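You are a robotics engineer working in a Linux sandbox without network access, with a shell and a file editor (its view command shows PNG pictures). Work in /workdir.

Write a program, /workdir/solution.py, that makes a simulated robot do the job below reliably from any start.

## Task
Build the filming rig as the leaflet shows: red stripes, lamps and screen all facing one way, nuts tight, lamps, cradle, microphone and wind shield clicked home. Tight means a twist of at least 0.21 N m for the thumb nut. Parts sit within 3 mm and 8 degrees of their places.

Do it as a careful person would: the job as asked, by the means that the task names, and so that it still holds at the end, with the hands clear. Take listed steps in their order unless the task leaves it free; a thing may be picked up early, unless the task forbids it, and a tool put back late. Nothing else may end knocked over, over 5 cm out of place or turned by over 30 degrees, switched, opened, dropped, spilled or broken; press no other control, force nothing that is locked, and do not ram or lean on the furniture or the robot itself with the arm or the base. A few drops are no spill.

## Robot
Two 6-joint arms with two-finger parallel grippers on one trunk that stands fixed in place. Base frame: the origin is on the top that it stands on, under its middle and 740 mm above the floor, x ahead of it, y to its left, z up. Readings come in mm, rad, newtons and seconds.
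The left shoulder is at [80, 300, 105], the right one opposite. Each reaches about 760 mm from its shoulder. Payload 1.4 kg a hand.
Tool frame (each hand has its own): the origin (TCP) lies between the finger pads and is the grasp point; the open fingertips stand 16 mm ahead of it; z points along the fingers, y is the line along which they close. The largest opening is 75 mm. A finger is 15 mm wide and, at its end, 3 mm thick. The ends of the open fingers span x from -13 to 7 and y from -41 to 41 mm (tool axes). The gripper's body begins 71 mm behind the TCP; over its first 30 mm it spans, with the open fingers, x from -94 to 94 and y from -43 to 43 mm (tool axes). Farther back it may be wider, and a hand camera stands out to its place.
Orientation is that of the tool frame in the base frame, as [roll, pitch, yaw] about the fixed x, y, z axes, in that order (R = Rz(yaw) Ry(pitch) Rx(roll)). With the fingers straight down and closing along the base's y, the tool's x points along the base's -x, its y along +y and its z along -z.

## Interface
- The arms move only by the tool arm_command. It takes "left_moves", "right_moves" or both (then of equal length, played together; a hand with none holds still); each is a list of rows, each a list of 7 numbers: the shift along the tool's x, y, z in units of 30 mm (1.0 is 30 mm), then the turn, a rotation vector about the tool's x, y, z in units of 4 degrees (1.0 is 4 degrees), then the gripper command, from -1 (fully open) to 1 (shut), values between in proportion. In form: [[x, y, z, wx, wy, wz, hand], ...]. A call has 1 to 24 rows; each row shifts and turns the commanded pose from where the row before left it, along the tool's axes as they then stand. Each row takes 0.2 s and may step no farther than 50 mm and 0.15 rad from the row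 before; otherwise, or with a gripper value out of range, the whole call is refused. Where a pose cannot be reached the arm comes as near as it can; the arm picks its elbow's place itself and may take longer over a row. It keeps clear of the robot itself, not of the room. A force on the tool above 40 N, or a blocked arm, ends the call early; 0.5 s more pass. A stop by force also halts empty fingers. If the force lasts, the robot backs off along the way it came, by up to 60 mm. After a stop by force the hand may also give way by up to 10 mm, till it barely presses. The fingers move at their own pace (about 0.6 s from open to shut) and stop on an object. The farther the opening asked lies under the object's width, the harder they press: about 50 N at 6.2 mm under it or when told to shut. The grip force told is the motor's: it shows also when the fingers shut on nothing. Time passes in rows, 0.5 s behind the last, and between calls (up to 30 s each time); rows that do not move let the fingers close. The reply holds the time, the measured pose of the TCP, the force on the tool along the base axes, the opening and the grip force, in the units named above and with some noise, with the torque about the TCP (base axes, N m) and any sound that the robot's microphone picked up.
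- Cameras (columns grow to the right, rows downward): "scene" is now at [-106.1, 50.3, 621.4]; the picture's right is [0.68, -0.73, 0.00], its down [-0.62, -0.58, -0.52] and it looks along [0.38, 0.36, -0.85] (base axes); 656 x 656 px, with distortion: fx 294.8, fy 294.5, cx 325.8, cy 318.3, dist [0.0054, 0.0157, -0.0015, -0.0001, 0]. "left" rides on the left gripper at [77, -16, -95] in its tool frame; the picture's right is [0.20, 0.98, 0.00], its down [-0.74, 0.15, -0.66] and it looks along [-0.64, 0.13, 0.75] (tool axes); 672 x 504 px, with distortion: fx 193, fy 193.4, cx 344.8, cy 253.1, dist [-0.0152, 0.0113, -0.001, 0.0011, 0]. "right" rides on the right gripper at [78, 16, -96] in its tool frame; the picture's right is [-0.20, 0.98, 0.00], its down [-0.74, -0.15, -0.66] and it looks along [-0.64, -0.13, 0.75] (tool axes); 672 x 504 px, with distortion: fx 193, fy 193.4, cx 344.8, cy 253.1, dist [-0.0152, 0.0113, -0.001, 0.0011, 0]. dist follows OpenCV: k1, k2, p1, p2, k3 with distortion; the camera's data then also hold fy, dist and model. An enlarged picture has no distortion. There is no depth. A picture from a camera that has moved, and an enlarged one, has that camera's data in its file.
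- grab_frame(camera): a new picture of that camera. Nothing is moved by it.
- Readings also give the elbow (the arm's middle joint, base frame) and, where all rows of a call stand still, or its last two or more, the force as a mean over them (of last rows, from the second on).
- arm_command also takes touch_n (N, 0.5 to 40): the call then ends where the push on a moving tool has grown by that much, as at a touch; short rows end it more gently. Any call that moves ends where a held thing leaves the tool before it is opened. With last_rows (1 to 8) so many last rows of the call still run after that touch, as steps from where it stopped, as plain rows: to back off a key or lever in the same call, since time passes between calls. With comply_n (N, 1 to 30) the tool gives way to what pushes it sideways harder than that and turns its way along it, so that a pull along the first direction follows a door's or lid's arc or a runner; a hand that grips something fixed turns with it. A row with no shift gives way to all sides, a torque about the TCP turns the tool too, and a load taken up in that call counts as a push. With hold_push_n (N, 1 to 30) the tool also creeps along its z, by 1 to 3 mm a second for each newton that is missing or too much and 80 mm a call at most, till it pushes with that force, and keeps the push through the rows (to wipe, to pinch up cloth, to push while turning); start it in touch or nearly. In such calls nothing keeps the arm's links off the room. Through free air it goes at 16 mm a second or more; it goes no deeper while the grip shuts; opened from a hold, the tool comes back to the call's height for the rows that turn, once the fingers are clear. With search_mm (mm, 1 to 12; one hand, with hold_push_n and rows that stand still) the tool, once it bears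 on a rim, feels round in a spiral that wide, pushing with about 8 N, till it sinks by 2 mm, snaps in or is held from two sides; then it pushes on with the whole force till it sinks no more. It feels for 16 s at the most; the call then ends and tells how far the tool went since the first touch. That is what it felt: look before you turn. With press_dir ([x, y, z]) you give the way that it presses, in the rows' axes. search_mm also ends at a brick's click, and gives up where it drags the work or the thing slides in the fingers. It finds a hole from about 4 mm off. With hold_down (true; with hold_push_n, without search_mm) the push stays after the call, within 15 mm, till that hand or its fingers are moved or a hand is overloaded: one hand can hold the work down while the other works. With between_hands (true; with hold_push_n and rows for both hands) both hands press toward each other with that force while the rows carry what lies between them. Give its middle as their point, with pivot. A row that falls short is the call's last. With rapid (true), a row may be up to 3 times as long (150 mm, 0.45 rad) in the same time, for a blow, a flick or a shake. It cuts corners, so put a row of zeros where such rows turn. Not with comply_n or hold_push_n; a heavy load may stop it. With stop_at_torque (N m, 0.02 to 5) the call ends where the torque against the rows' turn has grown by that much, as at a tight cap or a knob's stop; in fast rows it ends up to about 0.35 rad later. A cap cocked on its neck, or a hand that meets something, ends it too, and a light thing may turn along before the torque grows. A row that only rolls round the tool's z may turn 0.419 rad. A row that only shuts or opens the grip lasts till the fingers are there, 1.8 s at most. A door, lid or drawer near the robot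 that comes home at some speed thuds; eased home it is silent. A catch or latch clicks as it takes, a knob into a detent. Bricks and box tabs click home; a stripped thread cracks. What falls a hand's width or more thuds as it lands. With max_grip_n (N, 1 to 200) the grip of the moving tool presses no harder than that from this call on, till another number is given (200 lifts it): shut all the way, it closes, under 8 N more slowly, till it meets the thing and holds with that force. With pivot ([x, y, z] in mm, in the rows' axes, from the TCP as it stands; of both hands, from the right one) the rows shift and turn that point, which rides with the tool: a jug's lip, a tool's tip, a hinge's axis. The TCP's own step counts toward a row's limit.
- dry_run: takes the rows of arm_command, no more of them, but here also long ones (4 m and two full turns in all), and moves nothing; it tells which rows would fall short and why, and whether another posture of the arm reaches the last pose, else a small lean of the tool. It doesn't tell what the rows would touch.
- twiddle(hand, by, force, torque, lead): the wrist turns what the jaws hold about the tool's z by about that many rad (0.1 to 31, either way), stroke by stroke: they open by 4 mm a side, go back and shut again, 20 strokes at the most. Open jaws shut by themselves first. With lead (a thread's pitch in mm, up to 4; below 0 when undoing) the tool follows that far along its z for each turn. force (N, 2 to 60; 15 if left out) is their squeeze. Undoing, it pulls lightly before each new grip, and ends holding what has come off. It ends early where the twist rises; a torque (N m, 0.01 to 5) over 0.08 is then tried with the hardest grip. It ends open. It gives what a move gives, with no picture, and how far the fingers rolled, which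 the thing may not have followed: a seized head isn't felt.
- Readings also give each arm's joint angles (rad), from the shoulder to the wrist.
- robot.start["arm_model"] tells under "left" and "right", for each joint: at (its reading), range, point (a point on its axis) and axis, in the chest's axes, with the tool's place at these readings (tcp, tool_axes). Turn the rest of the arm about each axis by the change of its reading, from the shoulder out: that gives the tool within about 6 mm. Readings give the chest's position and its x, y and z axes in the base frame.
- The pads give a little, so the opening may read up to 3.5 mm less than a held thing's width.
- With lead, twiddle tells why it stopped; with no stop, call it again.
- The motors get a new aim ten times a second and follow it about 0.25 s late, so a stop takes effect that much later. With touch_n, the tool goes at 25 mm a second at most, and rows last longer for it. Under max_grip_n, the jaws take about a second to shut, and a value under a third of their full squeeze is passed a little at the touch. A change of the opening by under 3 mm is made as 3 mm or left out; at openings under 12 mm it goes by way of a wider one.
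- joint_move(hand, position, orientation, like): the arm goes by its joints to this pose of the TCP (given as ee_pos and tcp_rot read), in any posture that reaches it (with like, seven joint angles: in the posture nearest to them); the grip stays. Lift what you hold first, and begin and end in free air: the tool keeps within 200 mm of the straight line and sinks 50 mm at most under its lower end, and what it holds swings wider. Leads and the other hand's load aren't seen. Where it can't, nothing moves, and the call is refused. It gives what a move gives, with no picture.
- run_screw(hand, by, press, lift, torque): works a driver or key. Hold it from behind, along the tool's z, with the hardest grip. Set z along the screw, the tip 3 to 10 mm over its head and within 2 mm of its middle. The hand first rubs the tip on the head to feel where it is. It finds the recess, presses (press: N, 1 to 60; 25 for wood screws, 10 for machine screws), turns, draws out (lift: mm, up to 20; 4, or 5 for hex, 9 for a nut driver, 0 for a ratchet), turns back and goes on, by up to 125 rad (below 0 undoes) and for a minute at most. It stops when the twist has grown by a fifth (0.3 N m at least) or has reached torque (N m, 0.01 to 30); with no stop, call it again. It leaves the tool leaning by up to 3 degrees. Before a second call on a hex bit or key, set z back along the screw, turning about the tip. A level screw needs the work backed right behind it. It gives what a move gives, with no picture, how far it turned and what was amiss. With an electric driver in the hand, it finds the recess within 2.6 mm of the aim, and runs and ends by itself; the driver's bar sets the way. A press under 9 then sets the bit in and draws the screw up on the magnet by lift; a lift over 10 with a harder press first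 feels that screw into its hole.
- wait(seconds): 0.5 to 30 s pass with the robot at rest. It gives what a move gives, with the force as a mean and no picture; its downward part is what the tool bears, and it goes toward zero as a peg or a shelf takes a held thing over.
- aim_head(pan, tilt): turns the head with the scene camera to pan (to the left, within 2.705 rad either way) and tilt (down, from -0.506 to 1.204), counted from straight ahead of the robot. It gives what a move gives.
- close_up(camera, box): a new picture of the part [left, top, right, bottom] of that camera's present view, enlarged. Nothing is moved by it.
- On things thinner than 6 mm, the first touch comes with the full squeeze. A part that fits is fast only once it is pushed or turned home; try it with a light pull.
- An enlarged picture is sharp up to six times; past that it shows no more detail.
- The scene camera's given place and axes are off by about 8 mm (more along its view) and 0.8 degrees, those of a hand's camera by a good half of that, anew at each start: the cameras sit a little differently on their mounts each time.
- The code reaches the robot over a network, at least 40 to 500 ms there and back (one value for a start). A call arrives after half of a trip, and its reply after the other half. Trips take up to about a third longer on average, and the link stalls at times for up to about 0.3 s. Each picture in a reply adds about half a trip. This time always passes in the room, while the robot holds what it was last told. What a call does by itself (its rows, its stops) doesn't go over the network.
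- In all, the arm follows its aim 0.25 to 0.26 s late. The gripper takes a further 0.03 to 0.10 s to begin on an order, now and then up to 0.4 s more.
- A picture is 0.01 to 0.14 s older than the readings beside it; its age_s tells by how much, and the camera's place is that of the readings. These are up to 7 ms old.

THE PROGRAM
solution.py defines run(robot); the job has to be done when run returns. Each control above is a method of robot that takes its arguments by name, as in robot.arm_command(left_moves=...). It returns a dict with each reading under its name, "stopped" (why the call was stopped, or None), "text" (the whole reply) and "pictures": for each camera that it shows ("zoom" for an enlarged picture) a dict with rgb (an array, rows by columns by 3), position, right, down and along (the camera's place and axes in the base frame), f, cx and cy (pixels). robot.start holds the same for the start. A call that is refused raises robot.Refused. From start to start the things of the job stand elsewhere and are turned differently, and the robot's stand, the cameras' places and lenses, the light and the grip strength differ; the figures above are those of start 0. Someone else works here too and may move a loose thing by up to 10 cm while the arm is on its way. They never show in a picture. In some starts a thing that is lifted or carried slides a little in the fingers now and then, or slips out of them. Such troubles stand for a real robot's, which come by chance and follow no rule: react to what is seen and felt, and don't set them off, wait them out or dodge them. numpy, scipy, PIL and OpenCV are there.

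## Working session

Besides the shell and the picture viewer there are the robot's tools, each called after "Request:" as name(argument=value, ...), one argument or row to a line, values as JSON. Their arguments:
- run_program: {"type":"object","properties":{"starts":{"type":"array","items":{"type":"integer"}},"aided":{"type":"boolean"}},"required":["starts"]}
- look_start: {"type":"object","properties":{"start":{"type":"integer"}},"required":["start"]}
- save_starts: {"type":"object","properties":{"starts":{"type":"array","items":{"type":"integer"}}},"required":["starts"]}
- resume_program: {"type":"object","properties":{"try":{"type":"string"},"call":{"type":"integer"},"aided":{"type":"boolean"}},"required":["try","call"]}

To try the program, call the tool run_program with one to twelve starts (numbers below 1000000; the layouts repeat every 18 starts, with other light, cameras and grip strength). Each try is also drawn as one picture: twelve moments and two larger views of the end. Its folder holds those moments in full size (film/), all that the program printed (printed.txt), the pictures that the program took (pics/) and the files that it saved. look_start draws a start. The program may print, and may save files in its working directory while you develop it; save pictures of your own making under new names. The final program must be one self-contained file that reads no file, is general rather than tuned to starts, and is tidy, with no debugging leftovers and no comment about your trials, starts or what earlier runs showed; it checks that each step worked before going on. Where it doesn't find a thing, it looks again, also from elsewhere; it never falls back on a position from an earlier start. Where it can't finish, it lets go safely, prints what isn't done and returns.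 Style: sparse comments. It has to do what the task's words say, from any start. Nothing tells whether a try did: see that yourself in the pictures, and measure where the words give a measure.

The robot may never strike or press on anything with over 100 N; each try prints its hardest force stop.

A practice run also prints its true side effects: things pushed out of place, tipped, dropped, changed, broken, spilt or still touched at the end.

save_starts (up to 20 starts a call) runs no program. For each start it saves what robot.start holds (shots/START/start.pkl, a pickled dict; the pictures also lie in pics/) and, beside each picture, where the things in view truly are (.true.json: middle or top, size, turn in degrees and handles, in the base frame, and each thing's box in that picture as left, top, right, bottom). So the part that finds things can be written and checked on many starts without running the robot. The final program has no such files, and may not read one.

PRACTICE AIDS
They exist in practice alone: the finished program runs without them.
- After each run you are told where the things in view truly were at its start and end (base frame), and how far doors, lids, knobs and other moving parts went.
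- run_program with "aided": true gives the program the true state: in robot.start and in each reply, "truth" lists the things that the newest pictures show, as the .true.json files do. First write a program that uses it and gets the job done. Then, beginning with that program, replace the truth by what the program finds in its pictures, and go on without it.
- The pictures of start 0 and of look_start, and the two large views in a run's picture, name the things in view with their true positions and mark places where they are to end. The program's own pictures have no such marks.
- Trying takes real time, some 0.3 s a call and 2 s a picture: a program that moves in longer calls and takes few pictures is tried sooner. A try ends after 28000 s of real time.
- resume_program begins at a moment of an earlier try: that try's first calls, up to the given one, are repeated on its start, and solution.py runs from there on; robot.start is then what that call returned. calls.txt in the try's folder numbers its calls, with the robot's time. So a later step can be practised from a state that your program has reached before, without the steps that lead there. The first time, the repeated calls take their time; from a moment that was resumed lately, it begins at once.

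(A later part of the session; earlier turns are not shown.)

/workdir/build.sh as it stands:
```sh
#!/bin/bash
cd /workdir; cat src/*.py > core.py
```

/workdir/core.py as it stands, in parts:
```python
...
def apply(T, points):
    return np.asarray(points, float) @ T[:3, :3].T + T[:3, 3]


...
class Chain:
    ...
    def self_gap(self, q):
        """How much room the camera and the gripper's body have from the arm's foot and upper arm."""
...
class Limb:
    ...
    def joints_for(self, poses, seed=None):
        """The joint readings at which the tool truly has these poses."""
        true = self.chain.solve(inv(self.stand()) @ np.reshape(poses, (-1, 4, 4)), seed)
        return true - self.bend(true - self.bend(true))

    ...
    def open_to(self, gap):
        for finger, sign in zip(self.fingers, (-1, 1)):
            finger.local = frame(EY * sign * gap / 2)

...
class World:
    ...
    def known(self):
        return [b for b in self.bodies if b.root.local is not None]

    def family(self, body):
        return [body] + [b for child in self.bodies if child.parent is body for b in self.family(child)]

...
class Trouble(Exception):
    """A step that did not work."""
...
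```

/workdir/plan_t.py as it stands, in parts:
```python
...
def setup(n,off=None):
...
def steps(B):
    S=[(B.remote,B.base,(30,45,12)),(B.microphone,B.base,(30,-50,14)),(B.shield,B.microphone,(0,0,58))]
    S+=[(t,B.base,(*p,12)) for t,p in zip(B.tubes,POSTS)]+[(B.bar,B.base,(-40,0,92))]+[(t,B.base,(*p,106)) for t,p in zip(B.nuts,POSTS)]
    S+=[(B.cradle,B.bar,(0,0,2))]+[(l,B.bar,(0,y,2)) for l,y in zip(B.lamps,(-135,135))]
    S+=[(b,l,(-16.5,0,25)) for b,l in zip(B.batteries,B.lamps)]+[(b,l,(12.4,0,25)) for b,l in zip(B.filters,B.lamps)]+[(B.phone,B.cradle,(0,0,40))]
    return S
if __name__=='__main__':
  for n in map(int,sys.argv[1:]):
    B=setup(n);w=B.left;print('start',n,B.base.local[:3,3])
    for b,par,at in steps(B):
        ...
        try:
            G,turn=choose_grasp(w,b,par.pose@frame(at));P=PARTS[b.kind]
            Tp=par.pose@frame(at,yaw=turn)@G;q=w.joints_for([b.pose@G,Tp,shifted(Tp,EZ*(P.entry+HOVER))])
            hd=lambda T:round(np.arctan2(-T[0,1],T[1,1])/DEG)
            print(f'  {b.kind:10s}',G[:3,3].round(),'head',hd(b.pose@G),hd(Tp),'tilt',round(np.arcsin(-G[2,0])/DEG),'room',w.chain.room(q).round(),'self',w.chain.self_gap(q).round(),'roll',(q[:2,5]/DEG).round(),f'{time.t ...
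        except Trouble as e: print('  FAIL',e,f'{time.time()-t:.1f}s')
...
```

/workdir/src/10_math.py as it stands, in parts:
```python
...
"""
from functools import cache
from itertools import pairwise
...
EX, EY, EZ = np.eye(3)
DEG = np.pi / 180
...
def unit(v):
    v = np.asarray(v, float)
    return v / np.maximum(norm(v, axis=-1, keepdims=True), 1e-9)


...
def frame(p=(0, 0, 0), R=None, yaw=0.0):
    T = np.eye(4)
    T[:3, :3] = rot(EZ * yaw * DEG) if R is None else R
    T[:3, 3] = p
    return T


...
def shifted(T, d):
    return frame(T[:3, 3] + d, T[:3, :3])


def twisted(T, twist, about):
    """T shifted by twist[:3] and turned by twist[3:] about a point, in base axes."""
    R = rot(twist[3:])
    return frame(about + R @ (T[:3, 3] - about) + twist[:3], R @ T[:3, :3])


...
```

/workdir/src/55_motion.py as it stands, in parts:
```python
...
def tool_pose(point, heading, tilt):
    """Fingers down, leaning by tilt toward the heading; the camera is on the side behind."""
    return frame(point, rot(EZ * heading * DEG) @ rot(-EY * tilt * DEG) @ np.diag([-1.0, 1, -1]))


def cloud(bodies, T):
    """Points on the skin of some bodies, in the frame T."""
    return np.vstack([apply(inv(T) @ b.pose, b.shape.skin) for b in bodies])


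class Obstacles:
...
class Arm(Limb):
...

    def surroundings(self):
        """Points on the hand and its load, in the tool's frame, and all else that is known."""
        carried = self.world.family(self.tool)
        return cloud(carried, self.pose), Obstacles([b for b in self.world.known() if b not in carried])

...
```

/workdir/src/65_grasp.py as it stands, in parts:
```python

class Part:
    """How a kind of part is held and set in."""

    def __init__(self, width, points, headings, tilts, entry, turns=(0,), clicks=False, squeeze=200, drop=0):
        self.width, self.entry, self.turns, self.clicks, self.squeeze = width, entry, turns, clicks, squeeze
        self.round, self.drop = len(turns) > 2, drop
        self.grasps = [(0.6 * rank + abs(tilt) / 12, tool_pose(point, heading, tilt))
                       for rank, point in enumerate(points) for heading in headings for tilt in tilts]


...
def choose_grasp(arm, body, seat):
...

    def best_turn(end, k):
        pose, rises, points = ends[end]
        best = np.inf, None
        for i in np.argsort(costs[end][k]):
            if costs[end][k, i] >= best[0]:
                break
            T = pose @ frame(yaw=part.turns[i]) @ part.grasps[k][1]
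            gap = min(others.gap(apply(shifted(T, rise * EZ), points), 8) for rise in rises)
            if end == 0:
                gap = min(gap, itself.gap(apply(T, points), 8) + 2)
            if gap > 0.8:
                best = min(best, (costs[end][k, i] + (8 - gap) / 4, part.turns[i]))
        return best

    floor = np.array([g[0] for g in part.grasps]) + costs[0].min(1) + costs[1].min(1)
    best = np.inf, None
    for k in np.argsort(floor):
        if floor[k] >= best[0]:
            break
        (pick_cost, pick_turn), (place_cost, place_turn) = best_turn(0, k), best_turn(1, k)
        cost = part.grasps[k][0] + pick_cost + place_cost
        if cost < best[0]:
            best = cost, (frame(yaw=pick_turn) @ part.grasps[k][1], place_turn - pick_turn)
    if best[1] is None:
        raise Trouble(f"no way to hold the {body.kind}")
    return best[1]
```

```bash
cd /workdir && python3 - <<'E'
p='src/65_grasp.py'; s=open(p).read()
a=s.index('class Part:'); b=s.index('    def best_turn')
s=s[:a]+'''def holds(width, points, headings, tilts):
    """Grasps as (cost, the tool's pose in the part's frame, width); earlier points are preferred."""
    return [(0.6 * rank + abs(tilt) / 12, tool_pose(point, heading, tilt), width)
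            for rank, point in enumerate(points) for heading in headings for tilt in tilts]


@dataclass
class Part:
    """How a kind of part is held and set in."""
    grasps: list
    entry: float            # height over its seat at which it first meets what takes it
    turns: tuple = (0,)     # turns about its axis that change nothing
    clicks: bool = False
    squeeze: float = 200
    drop: float = 0         # height at which it is let go, to slide the rest of the way
    lean: float = 1         # how far it may lean as it enters


ANY_TURN, ACROSS = tuple(range(0, 360, 15)), (-90, 90)
PARTS = {
    "remote": Part(holds(29.5, [(0, 0, 19)], ACROSS, (0, 10, -10, 20)), 5.5),
    "microphone": Part(holds(21.8, [(0, 0, 44), (0, 0, 50)], (0,), (0, 10, 20)), 12, ANY_TURN, clicks=True),
    "shield": Part(holds(34, [(0, 0, 24)], (0,), (0, 10, 20)), 23, ANY_TURN, clicks=True, squeeze=25),
    "tube": Part(holds(21.8, [(0, 0, z) for z in (50, 58, 66, 42)], (0,), range(0, 45, 5)), 110, ANY_TURN),
    "bar": Part(holds(35.6, [(0, y, 19) for y in (0, 25, -25, 45, -45, 60, -60)], ACROSS, range(-10, 25, 5)), 30, lean=4),
    "nut": Part(holds(29.5, [(0, 0, 19)], (0,), (0,)), 16, ANY_TURN, lean=6),
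    "cradle": Part(holds(59.8, [(-7, 0, 69), (-8, 0, 72)], (0, 180), range(-10, 45, 5)), 12, clicks=True),
    "lamp": Part(holds(53.6, [(0, 0, z) for z in (52, 58, 46)], (0, 180), range(-10, 45, 5)), 12, clicks=True),
    "battery": Part(holds(11.7, [(0, 0, 53)], ACROSS, range(-45, 50, 5))
                    + holds(35.6, [(0, 0, 51)], (0, 180), range(-10, 50, 5)), 47, drop=13),
    "filter": Part(holds(3.4, [(0, 0, 58), (0, 0, 55)], ACROSS, range(-45, 50, 5))
                   + holds(45.6, [(-2, 0, 55), (-4, 0, 56)], (0, 180), range(-10, 55, 5)), 47, drop=9),
    "phone": Part(holds(8.4, [(0, y, z) for y in (0, 20, -20, 45, -45, 58, -58) for z in (56, 42)], ACROSS, range(-45, 65, 5)), 19, lean=3),
}
HOVER = 4.0


def choose_grasp(arm, body, seat):
    """The tool's pose in the part's frame, its width there, and a turn of the seat, that serve both ends best."""
    part, world, chain = PARTS[body.kind], arm.world, arm.chain
    hand = world.family(arm.tool)
    others = Obstacles([b for b in world.known() if b not in hand and b is not body])
    itself = Obstacles([body])
    ends = [(body.pose, (0, 20, 45), 16, 0), (seat, (part.drop, part.entry / 2 + part.drop / 2, part.entry + HOVER), 8, part.lean)]

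    @cache
    def opened(gap):
        arm.open_to(min(75, gap))
        points = cloud(hand, arm.pose)
        arm.open_to(arm.gap)
        return points

    costs = []
    for pose, rises, _, lean in ends:
        goals = [shifted(pose @ frame(yaw=turn) @ grasp, rise * EZ)
                 for _, grasp, _ in part.grasps for turn in part.turns for rise in (rises[0], rises[-1])]
        q = arm.joints_for(goals).reshape(len(part.grasps), len(part.turns), 2, 6)
        room, gap = chain.room(q), np.nan_to_num(chain.self_gap(q)).min(2)
        fits = (room[..., 0] > 1.5) & (room[..., 1] > 1.5 - 0.6 * lean) & (gap > 3)
        room = room.min(2)
        cost = (12 - room).clip(0) / 4 + (2 - room).clip(0) + (20 - gap).clip(0) / 10 + np.abs(q[..., 5]).max(2) ** 2 / 3
        costs.append(np.where(fits, cost, np.inf))

'''+s[b:]
s=s.replace("        pose, rises, points = ends[end]\n","        pose, rises, spare, _ = ends[end]\n        points = opened(part.grasps[k][2] + spare)\n")
s=s.replace("(frame(yaw=pick_turn) @ part.grasps[k][1], place_turn - pick_turn)","(frame(yaw=pick_turn) @ part.grasps[k][1], part.grasps[k][2], place_turn - pick_turn)")
open(p,'w').write(s)
p='src/10_math.py'; s=open(p).read()
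s=s.replace("from functools import cache","from dataclasses import dataclass\nfrom functools import cache")
open(p,'w').write(s)
p='src/55_motion.py'; s=open(p).read()
s=s.replace('''    def surroundings(self):''','''    def leaned(self, pose, pivot, axis=None, room=1.5):
        """The pose, leaned outward about a point as far as the wrist needs to reach it."""
        outward = np.cross(pose[:3, 3] - self.chain.foot, EZ)
        axis = unit(outward if axis is None else axis * (axis @ outward))
        poses = [twisted(pose, np.r_[0, 0, 0, axis * lean * DEG], pivot) for lean in np.r_[0:6:0.5, 6:25]]
        rooms = self.chain.room(self.joints_for(poses))
        return poses[np.argmax(rooms >= min(room, rooms.max()))]

    def surroundings(self):''')
open(p,'w').write(s)
p='plan_t.py'; s=open(p).read()
s=s.replace("G,turn=choose","G,wd,turn=choose").replace("for n in map(int,sys.argv[1:]):\n    B=setup(n);","for a in sys.argv[1:]:\n    n,off=map(int,a.split(':'));B=setup(n,(0,0,0,off,0,0));").replace("print('start',n,","print('start',a,")
open(p,'w').write(s)
E
./build.sh; python3 plan_t.py 2:-5 4:-5 0:-5 2:5
```

```text
start 2:-5 [240. 300.   0.]
  remote     [ 0.  0. 19.] head -54 -90 tilt 10 room [23. 20. 20.] self [166.  68.  70.] roll [-13. -98.] 0.0s
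  microphone [ 0.  0. 44.] head -7 -15 tilt 0 room [21. 23. 19.] self [152.  45.  46.] roll [-50.  -1.] 0.0s
  shield     [ 0.  0. 24.] head -30 -15 tilt 10 room [34. 22. 16.] self [158.  42.  47.] roll [ 5. -2.] 0.0s
  tube       [ 0.  0. 50.] head 68 0 tilt 15 room [35. 27.  2.] self [156.  11.  60.] roll [12. 27.] 0.2s
  tube       [ 0.  0. 50.] head 68 60 tilt 20 room [39. 28.  4.] self [183.  12.  64.] roll [ 6. 33.] 0.2s
  bar        [ 0. 60. 19.] head 95 90 tilt 10 room [29.  8.  1.] self [184.  38.  52.] roll [82. 62.] 0.0s
  nut        [ 0.  0. 19.] head -52 -15 tilt 0 room [21.  5.  1.] self [202.  30.  34.] roll [-77.  10.] 0.0s
  nut        [ 0.  0. 19.] head -70 30 tilt 0 room [13.  6.  1.] self [200.  21.  25.] roll [-105.    1.] 0.0s
  cradle     [-8.  0. 72.] head 8 0 tilt 25 room [30.  7.  5.] self [158.  10.  18.] roll [-59.  -0.] 0.0s
  lamp       [ 0.  0. 52.] head 3 0 tilt 25 room [17. 13. 10.] self [192.  75.  81.] roll [86. 48.] 0.0s
  lamp       [ 0.  0. 52.] head 3 0 tilt 20 room [24. 11.  8.] self [143.  64.  69.] roll [ 82. -46.] 0.0s
  FAIL no way to hold the battery 0.0s
  FAIL no way to hold the battery 0.0s
  filter     [-2.  0. 55.] head 3 0 tilt 40 room [30. 14.  4.] self [215.  81. 101.] roll [73. 53.] 0.1s
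  filter     [-2.  0. 55.] head 3 0 tilt 40 room [39. 14.  4.] self [166.  59.  80.] roll [ 68. -53.] 0.1s
  FAIL no way to hold the phone 0.2s
start 4:-5 [240. 350.   0.]
  remote     [ 0.  0. 19.] head 70 90 tilt -10 room [21. 26. 23.] self [211.  96.  95.] roll [93. 51.] 0.0s
  microphone [ 0.  0. 44.] head 77 0 tilt 10 room [28. 31. 27.] self [157.  29.  33.] roll [16. -0.] 0.0s
  shield     [ 0.  0. 24.] head -30 0 tilt 10 room [36. 22. 16.] self [146.  38.  45.] roll [-3. -0.] 0.0s
  FAIL no way to hold the tube 0.2s
  tube       [ 0.  0. 50.] head 62 75 tilt 20 room [30. 32.  7.] self [188.  36.  80.] roll [-6. 34.] 0.2s
  bar        [ 0. 25. 19.] head 93 90 tilt 10 room [32.  9.  2.] self [159.  43.  56.] roll [75. 57.] 0.0s
  nut        [ 0.  0. 19.] head 93 0 tilt 0 room [21.  4. -0.] self [189.  19.  25.] roll [46.  8.] 0.0s
  nut        [ 0.  0. 19.] head 157 45 tilt 0 room [14.  7.  2.] self [199.  38.  40.] roll [104.   3.] 0.0s
  cradle     [-7.  0. 69.] head 2 0 tilt 30 room [21. 10.  7.] self [195.  12.  20.] roll [-76. -26.] 0.0s
  lamp       [ 0.  0. 52.] head 0 0 tilt 25 room [25. 13.  9.] self [168.  52.  60.] roll [79. 35.] 0.0s
  lamp       [ 0.  0. 52.] head 0 0 tilt 20 room [27. 12.  8.] self [ 93.  98. 101.] roll [ 72. -54.] 0.0s
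  FAIL no way to hold the battery 0.0s
  FAIL no way to hold the battery 0.0s
  filter     [-2.  0. 55.] head 0 0 tilt 45 room [44. 16.  7.] self [197.  37.  74.] roll [65. 43.] 0.1s
  filter     [-2.  0. 55.] head 0 0 tilt 40 room [46. 14.  3.] self [128.  96. 108.] roll [ 55. -61.] 0.0s
  FAIL no way to hold the phone 0.2s
start 0:-5 [240. 400.   0.]
  remote     [ 0.  0. 19.] head 61 90 tilt 0 room [23. 29. 27.] self [205. 115. 115.] roll [88. 48.] 0.0s
  microphone [ 0.  0. 44.] head 38 15 tilt 10 room [21. 31. 27.] self [159.  35.  39.] roll [-20.   1.] 0.0s
  shield     [ 0.  0. 24.] head -30 15 tilt 10 room [38. 22. 16.] self [123.  43.  49.] roll [-7.  1.] 0.0s
  FAIL no way to hold the tube 0.2s
  tube       [ 0.  0. 50.] head 68 60 tilt 25 room [30. 37. 17.] self [193.  24.  67.] roll [1. 9.] 0.2s
  bar        [ 0. 25. 19.] head 87 90 tilt 20 room [35. 17. 10.] self [187.  59.  72.] roll [70. 50.] 0.0s
  FAIL no way to hold the nut 0.0s
  FAIL no way to hold the nut 0.0s
  cradle     [-7.  0. 69.] head 8 0 tilt 30 room [23. 10.  7.] self [206.  39.  46.] roll [-65. -45.] 0.0s
  lamp       [ 0.  0. 52.] head -8 0 tilt 25 room [30. 12.  9.] self [95. 19. 27.] roll [69. 16.] 0.0s
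  lamp       [ 0.  0. 52.] head -8 0 tilt 15 room [25.  9.  6.] self [ 25. 126. 125.] roll [ 49. -58.] 0.0s
  battery    [ 0.  0. 51.] head -8 0 tilt 40 room [43. 10.  3.] self [111.  14.  46.] roll [61. 28.] 0.0s
  FAIL no way to hold the battery 0.0s
  filter     [-2.  0. 55.] head -8 0 tilt 40 room [47. 17.  9.] self [140.  20.  52.] roll [50. 19.] 0.0s
  filter     [-2.  0. 55.] head -8 0 tilt 45 room [27. 15.  3.] self [ 72. 130. 132.] roll [ 35. -69.] 0.0s
  phone      [ 0. 45. 42.] head 98 90 tilt 30 room [49.  9.  5.] self [236.  88.  95.] roll [19. 50.] 0.2s
start 2:5 [240. 300.   0.]
  remote     [ 0.  0. 19.] head -54 -90 tilt 10 room [33. 20. 20.] self [198.  94.  96.] roll [-13. -98.] 0.0s
  microphone [ 0.  0. 44.] head 23 -15 tilt 0 room [30. 33. 29.] self [148.  70.  71.] roll [-23.  -1.] 0.0s
  shield     [ 0.  0. 24.] head -30 -15 tilt 0 room [30. 24. 18.] self [174.  72.  74.] roll [ 5. -1.] 0.0s
  tube       [ 0.  0. 50.] head 68 0 tilt 15 room [45. 35. 12.] self [188.  31.  79.] roll [12. 27.] 0.1s
  tube       [ 0.  0. 50.] head 68 45 tilt 10 room [33. 35. 10.] self [192.  19.  64.] roll [ 6. 15.] 0.2s
  bar        [ 0.  0. 19.] head -85 -90 tilt 0 room [38. 14.  6.] self [210.  52.  67.] roll [-79. -73.] 0.1s
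  nut        [ 0.  0. 19.] head 38 -30 tilt 0 room [25. 16. 11.] self [174.  38.  42.] roll [ 6. -1.] 0.0s
  nut        [ 0.  0. 19.] head -25 30 tilt 0 room [23. 16. 11.] self [209.  39.  44.] roll [-61.   1.] 0.0s
  cradle     [-8.  0. 72.] head 8 0 tilt 20 room [37. 15. 12.] self [187.  30.  37.] roll [-58.  -0.] 0.0s
  lamp       [ 0.  0. 52.] head 3 0 tilt 5 room [25. 15. 11.] self [215. 107. 110.] roll [78. 38.] 0.0s
  lamp       [ 0.  0. 52.] head 3 0 tilt 5 room [33. 15. 11.] self [172.  86.  89.] roll [ 74. -38.] 0.0s
  battery    [ 0.  0. 53.] head -87 -90 tilt 25 room [55. 17.  6.] self [214.  86. 100.] roll [-16. -47.] 0.0s
  battery    [ 0.  0. 51.] head 3 0 tilt 20 room [39. 14.  3.] self [183.  93. 104.] roll [ 70. -50.] 0.0s
  filter     [ 0.  0. 58.] head -87 -90 tilt 25 room [51. 16.  5.] self [224. 108. 118.] roll [-23. -53.] 0.1s
  filter     [-2.  0. 55.] head 3 0 tilt 35 room [47. 23. 12.] self [195.  91. 111.] roll [ 67. -51.] 0.1s
  FAIL no way to hold the phone 0.2s
```

```bash
cd /workdir && cat > /tmp/bt.py <<'E'
import sys;sys.path.insert(0,'/workdir')
from plan_t import *
kind=sys.argv[1]; n=int(sys.argv[2]); off=float(sys.argv[3]); pts=eval(sys.argv[4]); drops=eval(sys.argv[5]); hov=float(sys.argv[6]); heads=eval(sys.argv[7]); width=float(sys.argv[8]); tilts=eval(sys.argv[9])
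B=setup(n,(0,0,0,off,0,0));w=B.left
k=0
for b,par,at in steps(B):
    if b.kind==kind:
        P=PARTS[kind]; seat=par.pose@frame(at); hand=B.world.family(w.tool)
        O=[x for x in B.world.known() if x not in hand and x is not b]
        w.open_to(width+8); pc=cloud(hand,w.tool.pose)
        def worst(T): 
            g=[(Obstacles([o]).gap(apply(T,pc),15),o.kind) for o in O if norm(o.pose[:3,3]-T[:3,3])<300]; return '%.1f %s'%min(g)
        for pt in pts:
          for tilt in tilts:
            G=tool_pose(pt,heads[k],tilt); q=w.joints_for([b.pose@G,b.pose@frame(yaw=180)@G,shifted(seat@G,drops[0]*EZ),shifted(seat@G,hov*EZ)])
            print(pt,tilt,'room',w.chain.room(q).round(),'self',w.chain.self_gap(q).round(),'pick',worst(b.pose@G),worst(b.pose@frame(yaw=180)@G),'| place',[worst(shifted(seat@G,d*EZ)) for d in drops],(q[-1]/DEG).round())
        k+=1
    b.parent,b.local=par,frame(at)
E
python3 /tmp/bt.py battery 2 -5 "[(0,0,53)]" "(8,13,18)" 51 "(-90,90)" 11.7 "range(20,70,10)";python3 /tmp/bt.py battery 0 -5 "[(0,0,53)]" "(8,13,18)" 51 "(-90,90)" 11.7 "range(20,70,10)"
```

```text
(0, 0, 53) 20 room [ 38. -47.   3.  -6.] self [175. 118.  66.  73.] pick 15.0 battery 15.0 battery | place ['-0.8 lamp', '4.2 lamp', '9.2 lamp'] [ 44. -20.  97.  94.  76. -44.]
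(0, 0, 53) 30 room [ 52. -49.   7.  -2.] self [185.  69.  62.  75.] pick 15.0 battery 15.0 battery | place ['-0.3 lamp', '4.7 lamp', '9.7 lamp'] [ 36. -26. 102.  90.  66. -50.]
(0, 0, 53) 40 room [  57. -516.    9.    0.] self [185.  nan  53.  71.] pick 11.4 battery 15.0 battery | place ['0.1 lamp', '5.1 lamp', '10.1 lamp'] [ 27. -30. 107.  88.  55. -57.]
(0, 0, 53) 50 room [  46. -516.    8.    0.] self [183.  nan  37.  63.] pick 8.3 battery 15.0 battery | place ['0.9 lamp', '5.9 lamp', '10.9 lamp'] [ 16. -33. 112.  88.  43. -66.]
(0, 0, 53) 60 room [  36. -516.    4.   -4.] self [185.  nan  24.  51.] pick -0.4 tray 15.0 battery | place ['2.1 lamp', '7.1 lamp', '10.0 cradle'] [  6. -33. 116.  92.  31. -78.]
(0, 0, 53) 20 room [-43.  42.   3.  -6.] self [112. 113.  82.  91.] pick 15.0 bar -1.4 lamp | place ['-0.8 lamp', '4.2 lamp', '9.2 lamp'] [-44. -20.  97.  94. 104.  44.]
(0, 0, 53) 30 room [-46.  48.   7.  -2.] self [102. 104.  79.  92.] pick 15.0 bar -4.7 lamp | place ['-0.3 lamp', '4.7 lamp', '9.7 lamp'] [-36. -26. 102.  90. 114.  50.]
(0, 0, 53) 40 room [-48.  39.   9.   0.] self [83. 98. 73. 90.] pick 15.0 bar 0.1 bar | place ['0.1 lamp', '5.1 lamp', '10.1 lamp'] [-27. -30. 107.  88. 125.  57.]
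(0, 0, 53) 50 room [-51.  29.   8.   0.] self [57. 96. 60. 83.] pick 15.0 bar 7.0 battery | place ['-1.3 cradle', '3.2 cradle', '8.2 cradle'] [-16. -33. 112.  88. 137.  66.]
(0, 0, 53) 60 room [-54.  20.   4.  -4.] self [29. 98. 49. 72.] pick -0.4 tray -7.6 lamp | place ['-1.6 cradle', '-1.6 cradle', '-1.6 cradle'] [ -6. -33. 116.  92. 149.  78.]
(0, 0, 53) 20 room [ 38. -29. -12. -20.] self [96. 95. 51. 62.] pick 15.0 battery 15.0 battery | place ['-0.8 lamp', '4.2 lamp', '9.2 lamp'] [  9. -26. 100. 108.  70. -80.]
(0, 0, 53) 30 room [ 44. -34. -16. -24.] self [88. 92. 47. 58.] pick 15.0 battery 15.0 battery | place ['-0.3 lamp', '4.7 lamp', '9.7 lamp'] [ -5. -26. 101. 112.  60. -95.]
(0, 0, 53) 40 room [ 37. -39. -22. -31.] self [84. 84. 39. 50.] pick 15.0 battery 15.0 battery | place ['0.1 lamp', '5.1 lamp', '10.1 lamp'] [ -17.  -23.  103.  119.   52. -112.]
(0, 0, 53) 50 room [ 30. -43. -30. -39.] self [83. 71. 30. 40.] pick 15.0 battery 15.0 battery | place ['0.9 lamp', '5.9 lamp', '10.9 lamp'] [ -27.  -19.  106.  127.   47. -129.]
(0, 0, 53) 60 room [ 22. -48. -37. -46.] self [84. 54. 21. 30.] pick 1.0 tray 15.0 battery | place ['2.1 lamp', '7.1 lamp', '12.1 lamp'] [ -35.  -15.  110.  134.   45. -145.]
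(0, 0, 53) 20 room [-14.  31.  12.   2.] self [ 53.  58. 112. 110.] pick 15.0 bar -9.7 lamp | place ['-0.8 lamp', '4.2 lamp', '9.2 lamp'] [-61.  -5.  86.  86. 100.  28.]
(0, 0, 53) 30 room [-22.  34.  20.  11.] self [ 56.  51. 114. 119.] pick 15.0 bar -7.9 lamp | place ['-0.3 lamp', '4.7 lamp', '9.7 lamp'] [-57. -13.  95.  77. 106.  29.]
(0, 0, 53) 40 room [-29.  33.  29.  20.] self [ 57.  44. 108. 122.] pick 15.0 bar -6.8 bar | place ['0.1 lamp', '5.1 lamp', '10.1 lamp'] [-53. -21. 104.  68. 113.  30.]
(0, 0, 53) 50 room [-37.  30.  38.  29.] self [ 55.  39.  95. 117.] pick 15.0 bar -5.1 lamp | place ['0.4 cradle', '5.2 cradle', '10.2 cradle'] [-48. -28. 113.  59. 121.  30.]
(0, 0, 53) 60 room [-43.  28.  42.  40.] self [ 51.  37.  88. 105.] pick 1.0 tray -8.3 lamp | place ['-1.6 cradle', '-1.6 cradle', '-1.6 cradle'] [-42. -35. 122.  48. 130.  29.]
```

```bash
cd /workdir && cat > src/65_grasp.py <<'E'


@dataclass
class Grasp:
    pose: np.ndarray        # the tool's, in the part's frame
    width: float
    drop: float             # how far the part is left to slide home by itself
    cost: float


@dataclass
class Part:
    """How a kind of part is held and set in."""
    grasps: list
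    entry: float            # height over its seat at which it enters what takes it
    turns: tuple = (0,)     # turns about its axis that change nothing
    clicks: bool = False
    squeeze: float = 200
    rim: float = 0          # how far a wall beside the entry stands higher


def holds(width, points, headings, tilts, drops=(0,)):
    """Earlier points, small tilts and short drops are preferred."""
    return [Grasp(tool_pose(point, heading, tilt), width, drop, 0.6 * rank + abs(tilt) / 12 + drop / 8)
            for rank, point in enumerate(points) for heading in headings for tilt in tilts for drop in drops]


ANY_TURN, ACROSS = tuple(range(0, 360, 15)), (-90, 90)
PARTS = {
    "remote": Part(holds(29.5, [(0, 0, 19)], ACROSS, (0, 10, -10, 20)), 5.5),
    "microphone": Part(holds(21.8, [(0, 0, 44), (0, 0, 50)], (0,), (0, 10, 20)), 12, ANY_TURN, clicks=True),
    "shield": Part(holds(34, [(0, 0, 24)], (0,), (0, 10, 20)), 23, ANY_TURN, clicks=True, squeeze=25),
    "tube": Part(holds(21.8, [(0, 0, 50), (0, 0, 60)], (0,), range(0, 45, 5), (0, 15, 30)), 110, ANY_TURN),
    "bar": Part(holds(35.6, [(0, y, 19) for y in (0, 25, -25, 45, -45, 60, -60)], ACROSS, range(-10, 25, 5)), 30),
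    "nut": Part(holds(29.5, [(0, 0, 19)], (0,), (0,)), 16, ANY_TURN),
    "cradle": Part(holds(59.8, [(-7, 0, 69), (-8, 0, 72)], (0, 180), range(-10, 45, 5)), 12, clicks=True),
    "lamp": Part(holds(53.6, [(0, 0, z) for z in (52, 58, 46)], (0, 180), range(-10, 45, 5)), 12, clicks=True),
    "battery": Part(holds(35.6, [(-1, 0, 51), (0, 0, 45)], (0, 180), range(-10, 55, 5), (6, 13, 20))
                    + holds(11.7, [(0, 0, 52), (0, 0, 46)], ACROSS, range(-45, 50, 5), (13, 20)), 37, rim=10),
    "filter": Part(holds(45.6, [(-2, 0, 55), (-2, 0, 48)], (0, 180), range(-10, 55, 5), (9, 16))
                   + holds(3.4, [(0, 0, 57), (0, 0, 50)], ACROSS, range(-45, 50, 5), (9, 16)), 47),
    "phone": Part(holds(8.4, [(0, y, z) for y in (0, 20, -20, 45, -45, 58, -58) for z in (56, 42)], ACROSS, range(-45, 65, 5)), 19),
}


def choose_grasp(arm, body, seat):
    """The grasp, and a turn of the seat, that serve both ends of a part's way best."""
    part, world, chain = PARTS[body.kind], arm.world, arm.chain
    hand = world.family(arm.tool)
    others, itself = Obstacles([b for b in world.known() if b not in hand and b is not body]), Obstacles([body])
    ends = [(body.pose, 16, lambda grasp: (0, 20, 45)),
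            (seat, 8, lambda grasp: (grasp.drop, (grasp.drop + part.entry) / 2, part.entry + 3))]

    @cache
    def opened(gap):
        arm.open_to(min(75, gap))
        points = cloud(hand, arm.pose)
        arm.open_to(arm.gap)
        return points

    costs = []
    for pose, _, rises in ends:
        goals = [shifted(pose @ frame(yaw=turn) @ grasp.pose, rise * EZ)
                 for grasp in part.grasps for turn in part.turns for rise in rises(grasp)[::2]]
        q = arm.joints_for(goals).reshape(len(part.grasps), len(part.turns), 2, 6)
        room, gap = chain.room(q), np.nan_to_num(chain.self_gap(q)).min(2)
        fits = (room[..., 0] > 1.5) & (room[..., 1] > -1.5) & (gap > 3)
        room = room.min(2)
        cost = (12 - room).clip(0) / 4 + (2 - room).clip(0) + (20 - gap).clip(0) / 10 + np.abs(q[..., 5]).max(2) ** 2 / 3
        costs.append(np.where(fits, cost, np.inf))

    def best_turn(end, k):
        (pose, spare, rises), grasp = ends[end], part.grasps[k]
        points, best = opened(grasp.width + spare), (np.inf, None)
        for i in np.argsort(costs[end][k]):
            if costs[end][k, i] >= best[0]:
                break
            T = pose @ frame(yaw=part.turns[i]) @ grasp.pose
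            gap = min(others.gap(apply(shifted(T, rise * EZ), points), 8) for rise in rises(grasp))
            if end == 0:
                gap = min(gap, itself.gap(apply(T, points), 8) + 2)
            if gap > 0.8:
                best = min(best, (costs[end][k, i] + (8 - gap) / 4 + (3 - gap).clip(0), part.turns[i]))
        return best

    floor = np.array([grasp.cost for grasp in part.grasps]) + costs[0].min(1) + costs[1].min(1)
    best = np.inf, None
    for k in np.argsort(floor):
        if floor[k] >= best[0]:
            break
        (pick_cost, pick_turn), (place_cost, place_turn) = best_turn(0, k), best_turn(1, k)
        grasp = part.grasps[k]
        if grasp.cost + pick_cost + place_cost < best[0]:
            best = grasp.cost + pick_cost + place_cost, (replace(grasp, pose=frame(yaw=pick_turn) @ grasp.pose), place_turn - pick_turn)
    if best[1] is None:
        raise Trouble(f"no way to hold the {body.kind}")
    return best[1]
E
sed -i 's/from dataclasses import dataclass/from dataclasses import dataclass, replace/' src/10_math.py
sed -i 's/(3 - gap).clip(0), part/max(0, 3 - gap), part/' src/65_grasp.py
python3 - <<'E'
p='plan_t.py'; s=open(p).read()
s=s.replace("G,wd,turn=choose_grasp(w,b,par.pose@frame(at));","g,turn=choose_grasp(w,b,par.pose@frame(at));G=g.pose;").replace("P.entry+HOVER","P.entry+3").replace("G[:3,3].round(),'head'","G[:3,3].round(),'drop',g.drop,'head'")
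open(p,'w').write(s)
E
./build.sh; python3 plan_t.py 2:-7 4:-7 0:-7 2:0 | grep -v "remote\|micro\|shield\|lamp"
```

```text
start 2:-7 [240. 300.   0.]
  tube       [ 0.  0. 50.] drop 15 head 53 0 tilt 20 room [40. 27.  2.] self [144.   2.  55.] roll [-3. 29.] 0.2s
  tube       [ 0.  0. 50.] drop 0 head 68 60 tilt 20 room [37. 26.  2.] self [176.   9.  61.] roll [ 6. 33.] 0.4s
  bar        [ 0. 60. 19.] drop 0 head 95 90 tilt 10 room [27.  6. -1.] self [178.  34.  48.] roll [82. 62.] 0.0s
  nut        [ 0.  0. 19.] drop 0 head -67 -15 tilt 0 room [20.  3. -1.] self [201.  27.  31.] roll [-92.  10.] 0.0s
  nut        [ 0.  0. 19.] drop 0 head 155 45 tilt 0 room [ 9.  3. -1.] self [193.  31.  35.] roll [109.  13.] 0.0s
  cradle     [-8.  0. 72.] drop 0 head 8 0 tilt 25 room [28.  5.  3.] self [152.   7.  15.] roll [-59.  -0.] 0.0s
  battery    [ 0.  0. 46.] drop 20 head -87 -90 tilt 40 room [56. 10.  2.] self [179.  39.  60.] roll [-16. -57.] 0.1s
  battery    [ 0.  0. 45.] drop 20 head 3 0 tilt 35 room [32.  7. -1.] self [146.  54.  69.] roll [ 77. -60.] 0.1s
  filter     [-2.  0. 55.] drop 16 head 3 0 tilt 40 room [28. 12.  2.] self [209.  76.  96.] roll [73. 53.] 0.1s
  filter     [-2.  0. 55.] drop 16 head 3 0 tilt 40 room [37. 12.  2.] self [160.  55.  75.] roll [ 68. -53.] 0.1s
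  FAIL no way to hold the phone 0.2s
start 4:-7 [240. 350.   0.]
  tube       [ 0.  0. 50.] drop 30 head 62 15 tilt 20 room [36. 24.  1.] self [176. -10.  46.] roll [-3. 27.] 0.3s
  tube       [ 0.  0. 50.] drop 0 head 62 75 tilt 20 room [28. 30.  5.] self [181.  32.  76.] roll [-6. 34.] 0.4s
  bar        [ 0. 45. 19.] drop 0 head 93 90 tilt 10 room [30.  9.  2.] self [156.  47.  58.] roll [72. 52.] 0.1s
  FAIL no way to hold the nut 0.0s
  nut        [ 0.  0. 19.] drop 0 head -68 45 tilt 0 room [7. 5. 1.] self [191.  34.  36.] roll [-111.    3.] 0.0s
  cradle     [-7.  0. 69.] drop 0 head 2 0 tilt 30 room [19.  8.  5.] self [189.   8.  16.] roll [-76. -26.] 0.0s
  battery    [ 0.  0. 45.] drop 20 head 0 0 tilt 35 room [33.  6. -1.] self [177.  42.  66.] roll [72. 47.] 0.1s
  battery    [ 0.  0. 45.] drop 20 head 0 0 tilt 40 room [40.  8. -1.] self [97. 85. 96.] roll [ 68. -70.] 0.1s
  filter     [-2.  0. 55.] drop 16 head 0 0 tilt 40 room [39. 13.  4.] self [191.  42.  72.] roll [64. 40.] 0.1s
  filter     [-2.  0. 55.] drop 16 head 0 0 tilt 45 room [43. 13.  3.] self [120.  86. 100.] roll [ 56. -64.] 0.1s
  FAIL no way to hold the phone 0.2s
start 0:-7 [240. 400.   0.]
  tube       [ 0.  0. 50.] drop 15 head 68 45 tilt 20 room [29. 23. -1.] self [186.  -4.  57.] roll [ 4. 37.] 0.3s
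  tube       [ 0.  0. 50.] drop 0 head 68 60 tilt 25 room [28. 37. 15.] self [187.  19.  62.] roll [1. 9.] 0.3s
  bar        [ 0. 25. 19.] drop 0 head 87 90 tilt 20 room [33. 15.  8.] self [181.  55.  67.] roll [70. 50.] 0.0s
  FAIL no way to hold the nut 0.0s
  FAIL no way to hold the nut 0.0s
  cradle     [-7.  0. 69.] drop 0 head 8 0 tilt 35 room [24.  9.  6.] self [207.  31.  38.] roll [-66. -48.] 0.0s
  battery    [-1.  0. 51.] drop 13 head -8 0 tilt 40 room [42.  8.  2.] self [105.  14.  36.] roll [61. 29.] 0.1s
  battery    [ 0.  0. 45.] drop 20 head -8 0 tilt 40 room [26.  9. -0.] self [ 33. 114. 117.] roll [ 46. -74.] 0.1s
  filter     [-2.  0. 55.] drop 16 head -8 0 tilt 45 room [43. 17. 10.] self [131.   6.  44.] roll [51. 21.] 0.1s
  filter     [-2.  0. 55.] drop 16 head -8 0 tilt 50 room [23. 14.  3.] self [ 64. 123. 127.] roll [ 35. -71.] 0.1s
  phone      [ 0. 45. 42.] drop 0 head 98 90 tilt 30 room [47.  7.  3.] self [230.  84.  90.] roll [19. 50.] 0.2s
start 2:0 [240. 300.   0.]
  tube       [ 0.  0. 50.] drop 0 head 68 0 tilt 15 room [40. 32.  7.] self [172.  20.  68.] roll [12. 27.] 0.2s
  tube       [ 0.  0. 50.] drop 0 head 68 60 tilt 25 room [51. 30. 11.] self [206.  19.  73.] roll [ 6. 36.] 0.3s
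  bar        [ 0. 25. 19.] drop 0 head 95 90 tilt 0 room [33. 10.  3.] self [196.  43.  56.] roll [83. 64.] 0.1s
  nut        [ 0.  0. 19.] drop 0 head -7 -30 tilt 0 room [21. 11.  6.] self [173.  28.  32.] roll [-34.  -1.] 0.0s
  nut        [ 0.  0. 19.] drop 0 head 125 30 tilt 0 room [21. 11.  6.] self [210.  29.  34.] roll [78.  1.] 0.0s
  cradle     [-8.  0. 72.] drop 0 head 8 0 tilt 25 room [35. 12. 10.] self [172.  18.  26.] roll [-59.  -0.] 0.0s
  battery    [ 0.  0. 52.] drop 20 head -87 -90 tilt 25 room [50. 12.  4.] self [198.  73.  85.] roll [-16. -47.] 0.1s
  battery    [-1.  0. 51.] drop 20 head 3 0 tilt 25 room [35. 10.  2.] self [168.  80.  91.] roll [ 73. -53.] 0.1s
  filter     [-2.  0. 55.] drop 16 head 3 0 tilt 35 room [33. 18.  7.] self [226.  98. 114.] roll [72. 51.] 0.1s
  filter     [-2.  0. 55.] drop 16 head 3 0 tilt 35 room [42. 18.  7.] self [181.  78.  96.] roll [ 67. -51.] 0.1s
  FAIL no way to hold the phone 0.2s
```

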